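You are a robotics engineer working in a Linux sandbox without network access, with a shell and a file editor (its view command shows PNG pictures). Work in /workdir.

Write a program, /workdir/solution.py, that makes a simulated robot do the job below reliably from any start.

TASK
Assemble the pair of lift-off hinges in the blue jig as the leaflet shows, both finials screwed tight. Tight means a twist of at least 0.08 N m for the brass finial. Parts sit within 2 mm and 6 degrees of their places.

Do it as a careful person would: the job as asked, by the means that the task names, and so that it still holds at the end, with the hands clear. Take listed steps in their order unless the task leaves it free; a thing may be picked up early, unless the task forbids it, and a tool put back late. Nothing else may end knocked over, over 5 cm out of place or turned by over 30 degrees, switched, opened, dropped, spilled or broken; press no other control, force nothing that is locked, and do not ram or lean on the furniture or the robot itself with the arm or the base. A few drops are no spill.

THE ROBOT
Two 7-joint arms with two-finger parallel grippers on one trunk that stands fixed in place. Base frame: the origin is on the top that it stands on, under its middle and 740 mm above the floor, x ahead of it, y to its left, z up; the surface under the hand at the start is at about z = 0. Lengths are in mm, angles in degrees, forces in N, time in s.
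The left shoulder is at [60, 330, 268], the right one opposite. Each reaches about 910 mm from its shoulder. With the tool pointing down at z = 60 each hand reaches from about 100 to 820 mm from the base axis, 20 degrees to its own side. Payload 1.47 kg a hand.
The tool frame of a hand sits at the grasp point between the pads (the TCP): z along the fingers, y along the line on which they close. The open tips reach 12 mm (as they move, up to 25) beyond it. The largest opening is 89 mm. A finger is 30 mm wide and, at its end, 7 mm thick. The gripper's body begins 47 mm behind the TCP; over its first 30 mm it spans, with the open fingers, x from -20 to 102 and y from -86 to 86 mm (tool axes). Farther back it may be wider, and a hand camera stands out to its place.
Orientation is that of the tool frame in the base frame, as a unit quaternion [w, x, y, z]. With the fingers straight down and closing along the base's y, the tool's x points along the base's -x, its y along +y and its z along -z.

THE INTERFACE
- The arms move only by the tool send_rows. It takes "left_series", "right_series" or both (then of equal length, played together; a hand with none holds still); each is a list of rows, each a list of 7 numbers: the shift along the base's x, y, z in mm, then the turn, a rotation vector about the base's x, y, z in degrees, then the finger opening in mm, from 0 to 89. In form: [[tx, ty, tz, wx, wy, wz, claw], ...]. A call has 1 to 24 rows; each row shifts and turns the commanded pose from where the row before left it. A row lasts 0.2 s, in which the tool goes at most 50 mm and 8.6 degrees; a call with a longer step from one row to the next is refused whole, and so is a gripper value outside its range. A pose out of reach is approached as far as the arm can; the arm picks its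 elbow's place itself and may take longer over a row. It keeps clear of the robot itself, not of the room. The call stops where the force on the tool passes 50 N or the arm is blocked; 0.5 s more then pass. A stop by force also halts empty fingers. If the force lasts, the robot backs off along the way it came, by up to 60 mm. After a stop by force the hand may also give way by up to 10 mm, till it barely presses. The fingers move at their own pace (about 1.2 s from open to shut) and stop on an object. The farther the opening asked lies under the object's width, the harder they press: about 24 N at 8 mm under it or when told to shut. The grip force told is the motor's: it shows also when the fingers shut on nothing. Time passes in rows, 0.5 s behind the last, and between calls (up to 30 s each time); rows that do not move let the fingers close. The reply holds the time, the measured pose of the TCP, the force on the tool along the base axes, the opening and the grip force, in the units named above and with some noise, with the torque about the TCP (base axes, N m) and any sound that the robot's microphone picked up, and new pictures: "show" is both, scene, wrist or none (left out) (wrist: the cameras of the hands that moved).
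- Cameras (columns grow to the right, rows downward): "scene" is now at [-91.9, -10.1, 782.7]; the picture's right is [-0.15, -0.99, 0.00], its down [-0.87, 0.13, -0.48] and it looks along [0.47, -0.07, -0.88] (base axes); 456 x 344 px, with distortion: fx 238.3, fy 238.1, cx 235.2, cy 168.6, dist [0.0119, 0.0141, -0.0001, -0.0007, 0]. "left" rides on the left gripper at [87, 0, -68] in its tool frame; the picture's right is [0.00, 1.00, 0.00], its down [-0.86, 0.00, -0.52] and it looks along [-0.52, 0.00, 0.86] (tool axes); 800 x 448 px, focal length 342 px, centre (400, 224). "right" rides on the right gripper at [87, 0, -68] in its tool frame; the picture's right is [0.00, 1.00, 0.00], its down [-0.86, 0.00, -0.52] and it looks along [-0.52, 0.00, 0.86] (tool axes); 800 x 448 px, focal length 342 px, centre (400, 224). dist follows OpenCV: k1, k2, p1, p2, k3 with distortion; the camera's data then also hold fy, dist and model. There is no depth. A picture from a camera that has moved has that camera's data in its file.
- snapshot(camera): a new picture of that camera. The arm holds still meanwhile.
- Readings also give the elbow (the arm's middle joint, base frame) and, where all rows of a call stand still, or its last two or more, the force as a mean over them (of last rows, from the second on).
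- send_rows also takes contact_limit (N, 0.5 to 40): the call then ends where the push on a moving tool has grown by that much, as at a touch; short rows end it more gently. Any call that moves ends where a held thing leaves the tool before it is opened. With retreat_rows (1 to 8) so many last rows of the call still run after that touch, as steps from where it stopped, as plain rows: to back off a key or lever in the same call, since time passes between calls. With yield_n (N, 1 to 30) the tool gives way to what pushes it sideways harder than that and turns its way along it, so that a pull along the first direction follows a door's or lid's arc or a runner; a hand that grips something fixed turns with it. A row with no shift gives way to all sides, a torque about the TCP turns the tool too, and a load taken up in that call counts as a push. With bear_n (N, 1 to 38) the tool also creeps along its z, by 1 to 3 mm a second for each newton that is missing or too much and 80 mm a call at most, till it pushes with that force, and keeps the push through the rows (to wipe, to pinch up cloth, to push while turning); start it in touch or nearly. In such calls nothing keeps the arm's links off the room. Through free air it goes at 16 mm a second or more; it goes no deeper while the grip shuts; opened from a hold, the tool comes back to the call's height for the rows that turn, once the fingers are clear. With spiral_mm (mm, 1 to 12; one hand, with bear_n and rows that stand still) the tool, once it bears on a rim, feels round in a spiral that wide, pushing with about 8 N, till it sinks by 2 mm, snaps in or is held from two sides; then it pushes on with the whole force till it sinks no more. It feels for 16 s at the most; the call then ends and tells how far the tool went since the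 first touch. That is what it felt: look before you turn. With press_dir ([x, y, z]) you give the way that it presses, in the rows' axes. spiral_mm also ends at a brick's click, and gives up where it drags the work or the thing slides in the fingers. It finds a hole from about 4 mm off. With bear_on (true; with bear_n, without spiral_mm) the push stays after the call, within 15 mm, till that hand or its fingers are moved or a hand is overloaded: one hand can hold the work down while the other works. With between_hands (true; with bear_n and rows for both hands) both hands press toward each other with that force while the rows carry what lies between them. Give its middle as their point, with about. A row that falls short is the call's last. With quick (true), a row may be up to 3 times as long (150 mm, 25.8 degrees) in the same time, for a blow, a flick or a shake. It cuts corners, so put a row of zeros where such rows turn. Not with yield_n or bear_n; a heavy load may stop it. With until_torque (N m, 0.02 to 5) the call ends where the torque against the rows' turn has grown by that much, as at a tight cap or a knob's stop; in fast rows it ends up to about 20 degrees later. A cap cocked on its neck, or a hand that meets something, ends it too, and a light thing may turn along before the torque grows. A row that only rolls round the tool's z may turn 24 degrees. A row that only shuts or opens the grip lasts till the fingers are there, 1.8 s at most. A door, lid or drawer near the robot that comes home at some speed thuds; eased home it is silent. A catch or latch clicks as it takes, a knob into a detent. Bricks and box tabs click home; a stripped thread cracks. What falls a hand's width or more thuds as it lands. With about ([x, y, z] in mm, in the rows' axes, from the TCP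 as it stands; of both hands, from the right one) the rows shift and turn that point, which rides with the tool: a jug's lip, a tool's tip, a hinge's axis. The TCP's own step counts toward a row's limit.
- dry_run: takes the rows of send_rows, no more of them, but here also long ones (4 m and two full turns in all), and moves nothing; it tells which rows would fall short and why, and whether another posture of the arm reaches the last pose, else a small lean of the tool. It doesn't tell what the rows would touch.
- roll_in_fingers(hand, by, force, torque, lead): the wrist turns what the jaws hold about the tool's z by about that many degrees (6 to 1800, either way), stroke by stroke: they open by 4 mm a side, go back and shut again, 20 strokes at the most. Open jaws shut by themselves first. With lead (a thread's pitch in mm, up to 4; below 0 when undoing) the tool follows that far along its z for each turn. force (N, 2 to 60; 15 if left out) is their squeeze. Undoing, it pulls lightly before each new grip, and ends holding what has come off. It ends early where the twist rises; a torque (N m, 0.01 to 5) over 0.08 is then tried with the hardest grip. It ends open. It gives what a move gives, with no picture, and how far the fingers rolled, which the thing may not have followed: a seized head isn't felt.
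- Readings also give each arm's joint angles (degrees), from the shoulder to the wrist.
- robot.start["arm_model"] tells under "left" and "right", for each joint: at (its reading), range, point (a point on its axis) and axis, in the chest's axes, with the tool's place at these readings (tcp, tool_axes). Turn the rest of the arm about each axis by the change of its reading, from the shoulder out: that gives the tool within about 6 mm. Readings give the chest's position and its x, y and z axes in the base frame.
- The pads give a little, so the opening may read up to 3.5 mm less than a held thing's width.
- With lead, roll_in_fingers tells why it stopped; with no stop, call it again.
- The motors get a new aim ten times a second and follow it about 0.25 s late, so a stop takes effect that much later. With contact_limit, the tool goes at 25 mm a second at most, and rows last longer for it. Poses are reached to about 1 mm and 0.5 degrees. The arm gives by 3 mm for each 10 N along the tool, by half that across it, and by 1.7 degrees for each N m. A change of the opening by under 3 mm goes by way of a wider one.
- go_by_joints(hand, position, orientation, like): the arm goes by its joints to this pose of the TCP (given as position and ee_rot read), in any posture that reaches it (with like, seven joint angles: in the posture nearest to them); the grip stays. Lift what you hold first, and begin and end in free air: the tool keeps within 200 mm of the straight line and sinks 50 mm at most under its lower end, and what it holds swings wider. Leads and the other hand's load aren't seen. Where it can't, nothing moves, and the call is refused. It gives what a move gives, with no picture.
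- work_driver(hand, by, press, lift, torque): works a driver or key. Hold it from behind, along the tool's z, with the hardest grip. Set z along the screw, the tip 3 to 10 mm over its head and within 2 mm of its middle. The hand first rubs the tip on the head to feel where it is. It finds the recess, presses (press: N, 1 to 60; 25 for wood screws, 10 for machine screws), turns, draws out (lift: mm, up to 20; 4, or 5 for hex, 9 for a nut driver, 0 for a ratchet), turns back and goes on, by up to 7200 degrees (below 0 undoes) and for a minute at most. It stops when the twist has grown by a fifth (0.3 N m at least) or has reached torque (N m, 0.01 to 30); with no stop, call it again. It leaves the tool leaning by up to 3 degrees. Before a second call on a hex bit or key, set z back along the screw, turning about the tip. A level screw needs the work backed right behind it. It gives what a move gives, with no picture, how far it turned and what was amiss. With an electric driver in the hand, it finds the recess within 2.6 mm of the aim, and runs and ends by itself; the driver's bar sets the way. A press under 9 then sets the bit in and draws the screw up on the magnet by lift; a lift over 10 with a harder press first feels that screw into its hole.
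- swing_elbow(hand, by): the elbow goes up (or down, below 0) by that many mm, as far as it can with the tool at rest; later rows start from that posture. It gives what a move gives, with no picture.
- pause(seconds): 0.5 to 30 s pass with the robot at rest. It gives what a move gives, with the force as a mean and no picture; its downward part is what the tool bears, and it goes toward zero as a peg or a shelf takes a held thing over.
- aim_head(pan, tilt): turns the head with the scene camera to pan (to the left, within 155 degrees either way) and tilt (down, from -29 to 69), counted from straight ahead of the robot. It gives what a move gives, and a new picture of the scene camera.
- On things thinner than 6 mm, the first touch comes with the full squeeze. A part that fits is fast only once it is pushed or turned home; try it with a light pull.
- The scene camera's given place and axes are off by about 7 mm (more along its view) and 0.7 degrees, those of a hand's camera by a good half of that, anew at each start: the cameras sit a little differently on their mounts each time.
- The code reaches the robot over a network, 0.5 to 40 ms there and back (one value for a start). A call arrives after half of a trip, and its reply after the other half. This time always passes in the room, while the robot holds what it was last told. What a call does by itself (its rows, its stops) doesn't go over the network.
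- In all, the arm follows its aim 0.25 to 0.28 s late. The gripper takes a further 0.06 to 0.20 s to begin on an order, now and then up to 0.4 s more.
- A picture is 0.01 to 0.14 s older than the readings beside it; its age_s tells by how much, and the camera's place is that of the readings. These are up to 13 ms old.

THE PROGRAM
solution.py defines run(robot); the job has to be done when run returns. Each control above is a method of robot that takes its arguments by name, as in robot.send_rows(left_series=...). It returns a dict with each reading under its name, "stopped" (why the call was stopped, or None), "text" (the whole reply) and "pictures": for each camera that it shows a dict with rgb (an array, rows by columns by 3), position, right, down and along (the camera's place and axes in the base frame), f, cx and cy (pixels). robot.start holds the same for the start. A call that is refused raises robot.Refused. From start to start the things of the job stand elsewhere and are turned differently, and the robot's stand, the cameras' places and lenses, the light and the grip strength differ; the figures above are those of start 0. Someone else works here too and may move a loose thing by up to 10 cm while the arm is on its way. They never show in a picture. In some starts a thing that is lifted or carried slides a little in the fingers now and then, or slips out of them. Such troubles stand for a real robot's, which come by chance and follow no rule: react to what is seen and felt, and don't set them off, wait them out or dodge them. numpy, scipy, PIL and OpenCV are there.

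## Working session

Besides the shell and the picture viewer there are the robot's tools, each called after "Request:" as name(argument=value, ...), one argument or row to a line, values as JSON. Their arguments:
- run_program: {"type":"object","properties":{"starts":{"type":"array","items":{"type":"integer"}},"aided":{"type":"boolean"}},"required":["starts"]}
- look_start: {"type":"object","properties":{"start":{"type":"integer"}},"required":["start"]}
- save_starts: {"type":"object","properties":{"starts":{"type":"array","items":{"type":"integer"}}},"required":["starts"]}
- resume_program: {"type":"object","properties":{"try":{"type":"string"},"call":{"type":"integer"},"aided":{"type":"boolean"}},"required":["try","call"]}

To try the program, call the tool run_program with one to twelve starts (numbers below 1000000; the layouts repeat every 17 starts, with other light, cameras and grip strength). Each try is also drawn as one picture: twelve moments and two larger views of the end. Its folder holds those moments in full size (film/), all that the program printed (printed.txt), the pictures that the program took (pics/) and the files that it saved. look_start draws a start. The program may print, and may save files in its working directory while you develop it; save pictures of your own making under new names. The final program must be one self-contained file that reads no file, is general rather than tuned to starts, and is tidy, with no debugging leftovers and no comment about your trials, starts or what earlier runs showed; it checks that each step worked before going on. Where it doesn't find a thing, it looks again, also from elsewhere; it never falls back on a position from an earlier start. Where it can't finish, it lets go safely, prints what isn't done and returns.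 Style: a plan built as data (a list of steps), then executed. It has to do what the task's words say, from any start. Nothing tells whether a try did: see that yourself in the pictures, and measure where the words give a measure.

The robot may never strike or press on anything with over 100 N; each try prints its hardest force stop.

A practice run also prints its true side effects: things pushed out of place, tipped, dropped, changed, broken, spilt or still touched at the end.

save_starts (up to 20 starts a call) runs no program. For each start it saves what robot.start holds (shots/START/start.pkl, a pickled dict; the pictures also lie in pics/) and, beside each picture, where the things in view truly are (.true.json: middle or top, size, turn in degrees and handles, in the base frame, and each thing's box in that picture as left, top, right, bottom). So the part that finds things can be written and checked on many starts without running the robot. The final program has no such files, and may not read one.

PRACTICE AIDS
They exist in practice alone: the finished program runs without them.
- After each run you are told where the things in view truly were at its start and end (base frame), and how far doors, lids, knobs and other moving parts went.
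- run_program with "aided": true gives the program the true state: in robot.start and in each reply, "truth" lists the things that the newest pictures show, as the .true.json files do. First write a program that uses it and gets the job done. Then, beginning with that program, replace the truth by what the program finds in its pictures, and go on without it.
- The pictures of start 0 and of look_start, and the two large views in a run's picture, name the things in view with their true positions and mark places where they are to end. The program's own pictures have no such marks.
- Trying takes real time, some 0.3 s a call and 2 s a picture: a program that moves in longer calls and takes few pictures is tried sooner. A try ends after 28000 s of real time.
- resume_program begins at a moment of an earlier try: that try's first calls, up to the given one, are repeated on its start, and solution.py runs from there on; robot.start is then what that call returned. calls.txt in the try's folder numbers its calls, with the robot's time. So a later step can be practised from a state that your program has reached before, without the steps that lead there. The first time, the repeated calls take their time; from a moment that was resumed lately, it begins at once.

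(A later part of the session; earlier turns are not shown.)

```bash
cd /workdir; cat src/10_geometry.py src/20_shapes.py src/30_vision.py
```

```text
"""Assembles the pair of lift-off hinges in their jig.

Every thing is found by fitting its shape to the pictures of the hands' cameras. PLAN, at the end, lists the steps;
each one checks its result, and is tried anew from what is then seen if something went wrong.
"""
import collections
import contextlib
import functools
import itertools
import math

import cv2
import numpy as np
from scipy.ndimage import distance_transform_edt
from scipy.spatial.transform import Rotation

X, Y, Z = np.eye(3)
HANDS, SIDES = ("left", "right"), (1, -1)
RANDOM = np.random.default_rng(0)


# ---------------------------------------------------------------- geometry

def vec(*values):
    return np.array(values, float)


def unit(v):
    v = np.asarray(v, float)
    return v / np.maximum(np.linalg.norm(v, axis=-1, keepdims=True), 1e-9)


def norm(v):
    return float(np.linalg.norm(v))


def inside(points, lo, hi):
    return np.all((points > lo) & (points < hi), axis=1)


def turn(axis, degrees):
    return Rotation.from_rotvec(unit(axis) * math.radians(degrees)).as_matrix()


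def from_rotvec(degrees):
    return Rotation.from_rotvec(np.radians(degrees)).as_matrix()


def to_rotvec(R):
    return np.degrees(Rotation.from_matrix(R).as_rotvec())


def angle_between(a, b):
    return math.degrees(math.acos(np.clip(unit(a) @ unit(b), -1, 1)))


def rotation_between(a, b):
    """The least rotation that takes the direction a to b."""
    return turn(np.cross(a, b) + 1e-9 * X, angle_between(a, b))


def axes_from(z, x):
    """The right-handed axes with this z, and with x as near to the given one as can be."""
    z = unit(z)
    y = np.cross(z, x)
    if norm(y) < 1e-6:
        y = np.cross(z, np.roll(z, 1) + vec(0.1, 0.2, 0.3))
    y = unit(y)
    return np.column_stack([np.cross(y, z), y, z])


class Pose:
    """A rigid placement: axes R and origin p."""

    def __init__(self, R=None, p=(0, 0, 0)):
        self.R = np.eye(3) if R is None else np.array(R, float)
        self.p = np.array(p, float)

    def __matmul__(self, other):
        return Pose(self.R @ other.R, self.R @ other.p + self.p)

    def inv(self):
        R = np.linalg.inv(self.R)       # with the transpose, rounding errors would grow from fit to fit
        return Pose(R, -R @ self.p)

    def at(self, points):
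        return np.asarray(points, float) @ self.R.T + self.p

    def local(self, points):
        return (np.asarray(points, float) - self.p) @ self.R

    def shifted(self, by):
        return Pose(self.R, self.p + by)

    def nudged(self, step):
        """Moved by three lengths and three angles in its own axes."""
        return self @ Pose(from_rotvec(step[3:]), step[:3])

    def step_to(self, other):
        between = self.inv() @ other
        return np.r_[between.p, to_rotvec(between.R)]

    def toward(self, other, share):
        spin = to_rotvec(other.R @ self.R.T)
        return Pose(from_rotvec(spin * share) @ self.R, self.p + (other.p - self.p) * share)


class Shape:
    """A rigid thing: the edges that pictures show of it, and the solids that it is made of."""

    def __init__(self, bore=0.0):
        self.lines, self.circles, self.rods, self.domes, self.boxes = [], [], [], [], []
        self.bore = bore        # the radius of a hole along z that one can see through

    @property
    def spans(self):
        """The corners of a box round each solid."""
        return [*self.boxes, *(((-r, -r, z0), (r, r, z1)) for z0, z1, r in self.rods),
                *(((-r, -r, z - r), (r, r, z + r)) for z, r in self.domes)]

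    def bounds(self):
        return np.min([lo for lo, _ in self.spans], axis=0), np.max([hi for _, hi in self.spans], axis=0)

    @property
    def middle(self):
        return np.mean(self.bounds, axis=0)

    def length(self):
        return np.ptp(self.bounds, axis=0).max()

    def skin(self):
        """300 points spread evenly over the surface, and for each its share of the area, along the normal."""
        lo, hi = self.bounds
        depth = norm(hi - lo) / 100
        points = np.random.default_rng(0).uniform(lo - depth, hi + depth, (200000, 3))
        gap = self.distance(points)
        outside = (gap > 0) & (gap < depth) & (np.hypot(points[:, 0], points[:, 1]) >= self.bore)
        points, gap = points[outside][:12000], gap[outside][:12000]
        normals = unit(np.stack([self.distance(points + 0.01 * axis) - gap for axis in (X, Y, Z)], -1))
        points = points - normals * gap[:, None]
        keys, nearest, owner, chosen = np.c_[points, 3 * depth * normals], np.full(len(points), np.inf), 0, []
        for i in range(300):
            chosen.append(nearest.argmax())
            apart = ((keys - keys[chosen[-1]]) ** 2).sum(axis=1)
            owner, nearest = np.where(apart < nearest, i, owner), np.minimum(apart, nearest)
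        areas = np.stack([np.bincount(owner, normals[:, axis], 300) for axis in range(3)], -1)
        return points[chosen], areas / len(points)

    def probes(self):
        """Points along the edges of the solids, for telling how near they come to other solids."""
        wire = Shape()
        for lo, hi in self.boxes:
            wire.box(lo, hi)
        for z0, z1, radius in self.rods:
            for z in np.linspace(z0, z1, 2 + int((z1 - z0) / max(radius, 8))):
                wire.circle((0, 0, z), radius)
        for (z, radius), axis in itertools.product(self.domes, (X, Y)):
            wire.circle((0, 0, z), radius, axis)
        spacing = np.clip(self.length / 20, 3, 6)
        return np.vstack([wire.outline(X, spacing)[0], *(end for line in wire.lines for end in line)])

    def loop(self, *corners):
        self.lines += [(vec(*a), vec(*b)) for a, b in zip(corners, corners[1:] + corners[:1])]

    def box(self, a, b, edges="all"):
        lo, hi = np.minimum(a, b).astype(float), np.maximum(a, b).astype(float)
        self.boxes.append((lo, hi))
        ring = [(lo[0], lo[1]), (hi[0], lo[1]), (hi[0], hi[1]), (lo[0], hi[1])]
        if edges:
            self.loop(*[(x, y, hi[2]) for x, y in ring])
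        if edges == "all":
            self.loop(*[(x, y, lo[2]) for x, y in ring])
            self.lines += [(vec(x, y, lo[2]), vec(x, y, hi[2])) for x, y in ring]

    def circle(self, centre, radius, axis=Z):
        self.circles.append((vec(*centre), radius, axes_from(axis, X)))

    def rod(self, z0, z1, radius, rims):
        """A cylinder round the shape's z axis; rims are the circles at both ends, as (radius, depth)."""
        sunk = max(depth for _, depth in rims)
        self.rods.append((z0 + sunk, z1 - sunk, radius))
        for rim, depth in rims:
            self.circle((0, 0, z0 + depth), rim)
            self.circle((0, 0, z1 - depth), rim)

    def outline(self, eye, spacing):
        """Points and tangents on all edges and silhouettes, as seen from eye (own axes)."""
        lines = list(self.lines)
        reach = max(norm(eye[:2]), 1e-6)
        for z0, z1, radius in self.rods:
            spread = math.acos(min(radius / reach, 1.0))
            for side in (-spread, spread):
                a = math.atan2(eye[1], eye[0]) + side
                foot = vec(radius * math.cos(a), radius * math.sin(a), 0)
                lines.append((foot + z0 * Z, foot + z1 * Z))
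        circles = list(self.circles)
        for z, radius in self.domes:
            sight = eye - z * Z
            near = radius / norm(sight)
            circles.append((z * Z + sight * near ** 2, radius * math.sqrt(1 - near ** 2), axes_from(sight, X)))
        points, tangents = [], []
        for a, b in lines:
            count = max(1, int(norm(b - a) / spacing + 0.37))
            points.append(a + np.outer((np.arange(count) + 0.5) / count, b - a))
            tangents.append(np.tile(unit(b - a), (count, 1)))
        for centre, radius, axes in circles:
            count = max(8, int(2 * math.pi * radius / spacing + 0.37))
            a = np.arange(count) * 2 * math.pi / count
            points.append(centre + radius * np.c_[np.cos(a), np.sin(a)] @ axes[:, :2].T)
            tangents.append(np.c_[-np.sin(a), np.cos(a)] @ axes[:, :2].T)
        return np.vstack(points), np.vstack(tangents)

    def hides(self, points, eye, swell=-0.2):
        """Which points lie behind one of the solids, grown by swell, as seen from eye (own axes)."""
        sight = eye - points
        sight = np.where(np.abs(sight) < 1e-9, 1e-9, sight)
        hidden = np.zeros(len(points), bool)

        def slab(lo, hi, columns):
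            a = (lo - swell - points[:, columns]) / sight[:, columns]
            b = (hi + swell - points[:, columns]) / sight[:, columns]
            return np.minimum(a, b).max(axis=1), np.maximum(a, b).min(axis=1)

        def round_span(offset, direction, radius):
            aa = (direction ** 2).sum(axis=1)
            middle = -(offset * direction).sum(axis=1) / aa
            half = np.sqrt(np.maximum(middle ** 2 - ((offset ** 2).sum(axis=1) - (radius + swell) ** 2) / aa, 0))
            return middle - half, middle + half

        spans = [slab(lo, hi, slice(0, 3)) for lo, hi in self.boxes]
        for z0, z1, radius in self.rods:
            (a, b), (c, d) = slab(z0, z1, slice(2, 3)), round_span(points[:, :2], sight[:, :2], radius)
            spans.append((np.maximum(a, c), np.minimum(b, d)))
        spans += [round_span(points - z * Z, sight, radius) for z, radius in self.domes]
        for enter, leave in spans:
            hidden |= np.maximum(enter, 0) < np.minimum(leave, 1) - 1e-9
        return hidden

    def distance(self, points):
        """The signed distance of points (own axes) from the solids."""
        def boxed(q):
            return np.linalg.norm(np.maximum(q, 0), axis=-1) + np.minimum(q.max(axis=-1), 0)

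        gaps = [boxed(np.maximum(lo - points, points - hi)) for lo, hi in self.boxes]
        radial, height = np.hypot(points[..., 0], points[..., 1]), points[..., 2]
        gaps += [boxed(np.stack([radial - r, np.maximum(z0 - height, height - z1)], -1)) for z0, z1, r in self.rods]
        gaps += [np.hypot(radial, height - z) - r for z, r in self.domes]
        return np.min(gaps, axis=0)


# ---------------------------------------------------------------- the things of the job (mm)
# The jig's axes: x across it, y along it to the left. A part's z is its axis as assembled,
# from its lower end; a leaf's x points from the knuckle to the plate.

BLOCK_TOP, STATION = 24.0, 66.0
KNUCKLE, LEAF_HEIGHT, RING_HEIGHT, PIN_LENGTH = 47.0, 100.0, 6.0, 76.0


def slotted_blocks(shape, side, floor, top, walls, slots, pockets):
    for spans, gap in ((slots, 4.2), (pockets, 10.2)):
        for (y0, y1), half in itertools.product(spans, (1, -1)):
            shape.box((half * gap, side * y0, floor), (half * 17, side * y1, top), "top")
    for y0, y1 in walls:
        shape.box((-17, side * y0, floor), (17, side * y1, top), "top")


def jig_shape():
    shape = Shape()
    shape.box((-36, -149.9, 0.8), (36, 149.9, 9.3))
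    for side in SIDES:
        slotted_blocks(shape, side, 9, 28, [(18.3, 23.8), (118.2, 123.6)],
                       [(25.5, 55.8), (76.2, 116.5)], [(57.5, 74.5)])
        for x in (-26, 26):
            shape.box((x - 6, side * 134, 9), (x + 6, side * 146, 16), None)
    return shape


def rack_shape(side):
    shape = Shape()
    shape.box((-27.8, -87.7, 0.8), (27.8, 87.7, 7.6))
    slotted_blocks(shape, side, 7, 36.5, [(-77.4, -71.9), (-9.9, -4.4), (18.4, 23.9), (75.8, 81.4)],
                   [(-51.7, -11.5), (25.6, 55.8)], [(-70.1, -53.3), (57.4, 74.2)])
    return shape


def block_shape(side):
    shape = Shape()
    shape.box((-20.1, -70.1, 0.8), (20.1, 70.1, BLOCK_TOP))
    shape.circle((0, side * 45, BLOCK_TOP), 4)
    return shape


def leaf_shape(knuckle_from, width, hole_columns):
    shape = Shape()
    shape.rod(knuckle_from, knuckle_from + KNUCKLE, 8, [(8, 0.5), (7.5, 0), (5.3, 0), (4.2, 1.1)])
    shape.box((8.2, -1.5, 0), (width, 1.5, LEAF_HEIGHT))
    outer, inner = hole_columns
    for (x, z), y in itertools.product(((outer, 12), (inner, 37), (inner, 63), (outer, 88)), (1.5, -1.5)):
        shape.circle((x, y, z), 2, Y)
    return shape


def pin_shape():
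    shape = Shape()
    shape.rod(0, PIN_LENGTH, 3.9, [(3.9, 0.9), (3, 0)])
    return shape


def ring_shape():
    shape = Shape(bore=4.5)
    shape.rod(0, RING_HEIGHT, 7.9, [(7.9, 0.1), (4.5, 0)])
    return shape


def finial_shape():
    shape = Shape()
    shape.rod(0, 6, 3.3, [(3, 0)])
    shape.rod(5, 19, 8.3, [(8.3, 0.8)])
    shape.domes.append((19, 7.5))
    return shape


def solid(boxes=(), rods=()):
    shape = Shape()
    shape.rods = list(rods)
    for a, b in boxes:
        shape.box(a, b)
    return shape


SHAPES = {"frame leaf": leaf_shape(0, 50, (38, 29)), "door leaf": leaf_shape(53, 40, (30, 22)),
          "pin": pin_shape(), "ring": ring_shape(), "finial": finial_shape(),
          "jig": jig_shape(), "leaflet": solid([((0, -210, 0), (1.5, 210, 297))])}
FIXTURES = ("jig", "rack", "block")
COLOURS = {"frame leaf": "steel", "door leaf": "steel", "pin": "steel", "ring": "brass", "finial": "brass",
           "jig": "blue", "leaflet": "paper"}


def tip_reach(opening):
    """How far the finger tips stand beyond the TCP: the fingers swing on 55 mm links."""
    return math.sqrt(55 ** 2 - ((min(opening, 89) - 18) / 2) ** 2) - 30


@functools.lru_cache(maxsize=None)
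def hand_shape(opening, whole=True):
    """The fingers with their links and, for the whole hand, its body, camera and wrist, in the tool's axes."""
    tip, half, boxes = tip_reach(opening), opening / 2, [((-20, -50, -80), (20, 50, -47))]
    for s in (1, -1):
        boxes += [((-15.5, s * half, tip - 40), (15.5, s * (half + 7), tip)),
                  ((-10, s * half, tip - 40), (10, s * (half + 13), tip - 14)),
                  ((-17, s * (half + 2), tip - 54), (17, s * (half + 20), tip - 36)),
                  ((-17, s * (half + 8), -75), (17, s * (half + 43), tip - 50))]
    if not whole:
        return solid(boxes)
    boxes += [((-40, -62, -150), (40, 62, -77)), ((-62, -35, -145), (-30, 35, -92)), ((40, -46, -105), (106, 46, -50))]
    return solid(boxes, [(-325, -150, 55)])


# ---------------------------------------------------------------- pictures, and fitting shapes to them

MOUNT = Pose(turn(Z, 90) @ turn(X, -31.14), (86.69, 0, -67.91))   # a hand camera's design place on the tool


class Calibration:
    """What a camera's given pose is off by: on its mount, and as a shift against the arm's own readings."""

    def __init__(self):
        self.mount = np.zeros(6)
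        self.shift = np.zeros(3)


class View:
    """One picture with its camera."""

    def __init__(self, picture, calibration, opening=None):
        self.rgb = np.asarray(picture["rgb"])
        axes = np.column_stack([picture["right"], picture["down"], picture["along"]])
        self.given = Pose(Rotation.from_matrix(axes).as_matrix(), picture["position"])
        self.focal = vec(picture["f"], picture.get("fy", picture["f"]))
        self.centre = vec(picture["cx"], picture["cy"]) - 0.5
        self.size = vec(*self.rgb.shape[1::-1])
        self.calibration = calibration
        self.opening = opening

    @property
    def camera(self):
        return self.given.nudged(self.calibration.mount).shifted(self.calibration.shift)

    @property
    def tool(self):
        """Where the hand that bears the camera stood."""
        return (self.given @ MOUNT.inv()).shifted(self.calibration.shift)

    def features(self):
        """Brightness and two colour differences, in which edges are sought."""
        tone = (self.rgb.astype(np.float32) / 255 + 0.01) ** 0.6
        red, green, blue = tone[..., 0], tone[..., 1], tone[..., 2]
        return np.dstack([cv2.GaussianBlur(tone.mean(axis=2), (0, 0), 0.6),
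                          cv2.GaussianBlur(red - blue, (0, 0), 1.0) * 0.6,
                          cv2.GaussianBlur(green - (red + blue) / 2, (0, 0), 1.0) * 0.6])

    def patches(self, level):
        """For each patch of 4 x 4 pixels, the point behind it at this height."""
        return self.on_level(np.stack(np.meshgrid(*(np.arange(1.5, size, 4) for size in self.size)), -1), level)

    def uncovered(self, bodies, level=0.0):
        points = self.patches(level)
        return self.sees(points.reshape(-1, 3), bodies, 0).reshape(points.shape[:2])

    def colours(self):
        """For each colour, how well each pixel fits it, from -1 to 1. The table top serves as white balance."""
        red, green, blue = np.moveaxis(np.log(cv2.GaussianBlur(self.rgb.astype(np.float32), (0, 0), 0.8) + 4), -1, 0)
        tones, floor = np.dstack([blue - red, green - (red + blue) / 2, green]), self.patches(0)
        table = (np.abs(floor[..., 0] - 275) < 145) & (np.abs(floor[..., 1]) < 600) & self.uncovered([])
        cool, yellow, light = np.moveaxis(tones - np.median(tones[2::4, 2::4][table | ~table.any()], axis=0), -1, 0)
        grey = np.minimum((cool - 0.18) / 0.07, (0.7 - cool) / 0.1)
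        warm_or_bright = np.maximum((-cool - 0.15) / 0.15, (light - 0.7) / 0.2)
        fits = {"steel": np.minimum(grey, (light + 0.5) / 0.2), "paper": np.minimum(grey + 0.5, (light - 0.3) / 0.1),
                "brass": np.minimum((yellow - 0.16) / 0.06, warm_or_bright), "blue": (cool - 0.8) / 0.15,
                "glare": (np.min([red, green, blue], axis=0) - 5.33) / 0.04}
        return {name: np.clip(values, -1, 1).astype(np.float16) for name, values in fits.items()}

    def evidence(self, colour, free):
        """The fit to a colour on the free patches, and 0 elsewhere. Glare speaks for steel, and against no colour."""
        free = cv2.erode(free.astype(np.uint8), np.ones((3, 3), np.uint8), borderValue=0)
        fits = np.maximum(self.colours[colour], np.minimum(self.colours["glare"], int(colour == "steel")))
        return fits * cv2.resize(free, self.rgb.shape[1::-1], interpolation=cv2.INTER_NEAREST)

    def pick(self, image, points):
        column, row = np.moveaxis(np.clip(self.project(points) + 0.5, 0, self.size - 1).astype(int), -1, 0)
        return image[row, column].astype(np.float32)

    def project(self, points):
        q = self.camera.local(points)
        return q[..., :2] / np.maximum(q[..., 2:], 1.0) * self.focal + self.centre

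    def rays(self, pixels):
        flat = (np.asarray(pixels, float) - self.centre) / self.focal
        return unit(np.concatenate([flat, np.ones(flat.shape[:-1] + (1,))], -1) @ self.camera.R.T)

    def on_level(self, pixels, z):
        """Where the rays through these pixels meet the height z."""
        rays, eye = self.rays(pixels), self.camera.p
        return eye + rays * ((z - eye[2]) / np.minimum(rays[..., 2:], -0.05))

    def sees(self, points, others=(), margin=6):
        """Which points are in the picture, and hidden neither by the fingers nor by the other bodies."""
        camera, pixels = self.camera, self.project(points)
        seen = (camera.local(points)[:, 2] > 25) & inside(pixels, margin, self.size - margin)
        screens = [(body.shape, body.pose, -0.2) for body in others]
        if self.opening is not None:
            screens.append((hand_shape(round(self.opening), False), self.tool, -0.3))
        for shape, pose, swell in screens:
            if seen.any():
                seen[seen] = ~shape.hides(pose.local(points[seen]), pose.local(camera.p), swell)
        return seen

    def find_edges(self, pixels, normals, reach):
        """For each pixel, the offset along its normal to the likeliest edge, and that edge's contrast."""
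        steps = np.arange(-reach - 1, reach + 1.01, 0.5)
        profile = 0
        for aside in (-1.5, 0, 1.5):
            start = pixels + aside * normals[:, ::-1] * (-1, 1)
            at = (start[:, None] + steps[None, :, None] * normals[:, None]).astype(np.float32)
            profile = profile + cv2.remap(self.features, at[..., 0], at[..., 1], cv2.INTER_CUBIC,
                                          borderMode=cv2.BORDER_REPLICATE) / 3
        slope, steps = np.linalg.norm(profile[:, 2:] - profile[:, :-2], axis=2), steps[1:-1]
        inner = slope[:, 1:-1]
        peaks = (inner > slope[:, :-2]) & (inner >= slope[:, 2:])
        merit = peaks * np.sqrt(inner) * np.exp(-0.5 * (steps[1:-1] / (0.6 * reach)) ** 2)
        best, row = merit.argmax(axis=1) + 1, np.arange(len(pixels))
        before, peak, after = slope[row, best - 1], slope[row, best], slope[row, best + 1]
        found = merit.max(axis=1) > 0
        offset = steps[best] + 0.25 * (before - after) / np.minimum(before - 2 * peak + after, -1e-9)
        return offset * found, peak * found


FREE = (20, 20, 20, 20, 20, 20)
FLAT = (10, 10, 0.01, 0.01, 0.01, 10)
RESTING = (10, 10, 0.05, 0.01, 0.01, 10)


class Body:
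    """A shape at a place. A fit may move it by slack: three lengths and three angles in the axes of a pivot."""

    def __init__(self, kind, shape, pose, slack=FREE, pivot=None):
        self.kind, self.shape, self.pose, self.slack = kind, shape, pose, vec(*slack)
        self.pivot = pose.inv() @ (pivot or pose)
        self.support = 0.0       # the share of its visible outline that the last fit found edges for
        self.cover = 0.0         # how much of its colour the pictures show inside its silhouette
        self.merit = 0.0         # how well edges and colour together bear out its pose

    @property
    def middle(self):
        return self.pose.at(self.shape.middle)

    @property
    def heights(self):
        return self.pose.at(self.shape.probes)[:, 2]

    def gap(self, points):
        return self.shape.distance(self.pose.local(points))

    def moved(self, pose, slack=FREE, pivot=None):
        return Body(self.kind, self.shape, pose, slack, pivot)

    def room(self, others, enough=15.0):
        """How far it stays from the nearest of the other bodies, up to enough."""
        least = enough
        for other in others:
            if other.gap(self.middle) - norm(np.ptp(self.shape.bounds, axis=0)) / 2 < least:
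                for a, b in ((self, other), (other, self)):
                    points, (lo, hi) = (b.pose.inv() @ a.pose).at(a.shape.probes), b.shape.bounds
                    points = points[inside(points, lo - enough, hi + enough)]
                    least = min(least, b.shape.distance(points).min(initial=least))
        return least


def visible_outline(body, view, others, spacing):
    """The points of a body's outline that show in a view, their pixels, and the outline's normals there."""
    camera = view.camera
    points, tangents = body.shape.outline(body.pose.local(camera.p), spacing)
    points, tangents = body.pose.at(points), tangents @ body.pose.R.T
    pixels = view.project(points)
    along = view.project(points + 0.1 * tangents) - pixels
    across_view = np.linalg.norm(along, axis=1) * camera.local(points)[:, 2] > 0.02 * view.focal[0]
    seen = across_view & view.sees(points, [body, *others])
    return points[seen], pixels[seen], unit(along[seen])[:, ::-1] * (1, -1)


def tint(body, views, screens, colour):
    """How well the part of a body's surface that is in sight fits a colour, from -1 to 1."""
    points, areas = body.pose.at(body.shape.skin[0]), body.shape.skin[1] @ body.pose.R.T
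    total, size = 0.0, 1e-4
    for view in views:
        seen = np.maximum((areas * unit(view.camera.p - points)).sum(axis=1), 0) * view.sees(points, [body, *screens])
        total, size = total + view.pick(view.colours[colour], points) @ seen, size + seen.sum()
    return total / size


def has_its_colour(body, views, screens):
    """Tells a brass part from a steel one of the same outline, and an upright pin from a blue slot's edges."""
    if COLOURS[body.kind] == "brass":
        return tint(body, views, screens, "brass") > -0.95
    return body.kind != "pin" or body.pose.R[2, 2] ** 2 < 0.9 or tint(body, views, screens, "blue") < -0.7


def edge_weight(contrast):
    return (contrast / (contrast + 0.024)) ** 2


def drift(body, view, earlier):
    """How far, in pixels, the edges of a body have gone up or down between two pictures from the same place."""
    _, pixels, normals = visible_outline(body, view, [], 0.7)
    level = np.abs(normals[:, 1]) > 0.6
    if level.sum() < 4:
        return math.inf
    offsets, contrasts = zip(*(picture.find_edges(pixels[level], normals[level], 5) for picture in (view, earlier)))
    contrast = np.min(contrasts, axis=0) + 1e-4
    return np.quantile(np.abs(np.subtract(*offsets)), 0.5, weights=edge_weight(contrast), method="inverted_cdf")


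def response(points, gain, pivot):
    """How the edges at these points move for each length and angle in a pivot's axes; gain is that for a shift."""
    return np.c_[gain @ pivot.R, np.radians(np.cross(points - pivot.p, gain) @ pivot.R)]


def fit(bodies, views, reaches=(6, 4, 2, 2), others=(), calibrations=(), spacing=2.0, depth_slack=0.001):
    """Moves the bodies, and corrects the given calibrations, till outlines lie on the pictures' edges.

    With depth_slack, a body may look as large in each view as if it were that much nearer or farther.
    """
    slack = np.concatenate([body.slack for body in bodies] + [(3, 3, 6, 0.5, 0.5, 0.5)] * len(calibrations)
                           + [[depth_slack] * len(views)])
    size, stiffness = len(slack), 1 / slack ** 2
    starts = [body.pose @ body.pivot for body in bodies]
    for reach in reaches:
        pivots = [body.pose @ body.pivot for body in bodies]
        rows, facts = [np.zeros((0, size))], [np.zeros((0, 4))]
        for (k, view), (i, body) in itertools.product(enumerate(views), enumerate(bodies)):
            screens = [other for other in (*bodies, *others) if other is not body]
            points, pixels, normals = visible_outline(body, view, screens, spacing)
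            if len(points) < 4:
                continue
            offset, contrast = view.find_edges(pixels, normals, reach)
            camera, q = view.camera, view.camera.local(points)
            gain = (np.c_[normals, -(normals * q[:, :2]).sum(axis=1) / q[:, 2]] * view.focal[0] / q[:, 2:]) @ camera.R.T
            row = np.zeros((len(points), size))
            row[:, 6 * i:6 * i + 6] = response(points, gain, pivots[i])
            row[:, -1 - k] = gain @ unit(points.mean(axis=0) - camera.p)
            if view.calibration in calibrations:
                at = 6 * (len(bodies) + calibrations.index(view.calibration))
                row[:, at:at + 6] = -response(points, gain, camera)
            rows.append(row)
            facts.append(np.c_[offset, contrast, np.linalg.norm(gain, axis=1), np.full(len(row), i)])
        rows, (offset, contrast, scale, owner) = np.vstack(rows), np.vstack(facts).T
        moved = np.concatenate([start.step_to(pivot) for start, pivot in zip(starts, pivots)]
                               + [calibration.mount for calibration in calibrations] + [np.zeros(len(views))])
        trust, step = edge_weight(contrast) * (contrast > 0.006), np.zeros(size)
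        for softness in np.geomspace(0.6 * reach, 0.2 * reach, 8):
            weight = trust / (1 + ((offset - rows @ step) / softness) ** 2)
            normal = rows.T @ (rows * weight[:, None]) + np.diag(stiffness)
            step = np.linalg.solve(normal, rows.T @ (weight * offset) - stiffness * moved)
        for i, body in enumerate(bodies):
            body.pose = pivots[i].nudged(step[6 * i:6 * i + 6]) @ body.pivot.inv()
        for i, calibration in enumerate(calibrations, len(bodies)):
            calibration.mount = calibration.mount + step[6 * i:6 * i + 6]
    nearness = np.exp(-0.5 * (offset - rows @ step) ** 2 / (0.5 + (0.22 * scale) ** 2))
    hit = np.clip(contrast / 0.02 - 0.25, 0, 1) * nearness
    for i, body in enumerate(bodies):
        body.support = hit[owner == i].sum() / max((owner == i).sum(), 12)
```

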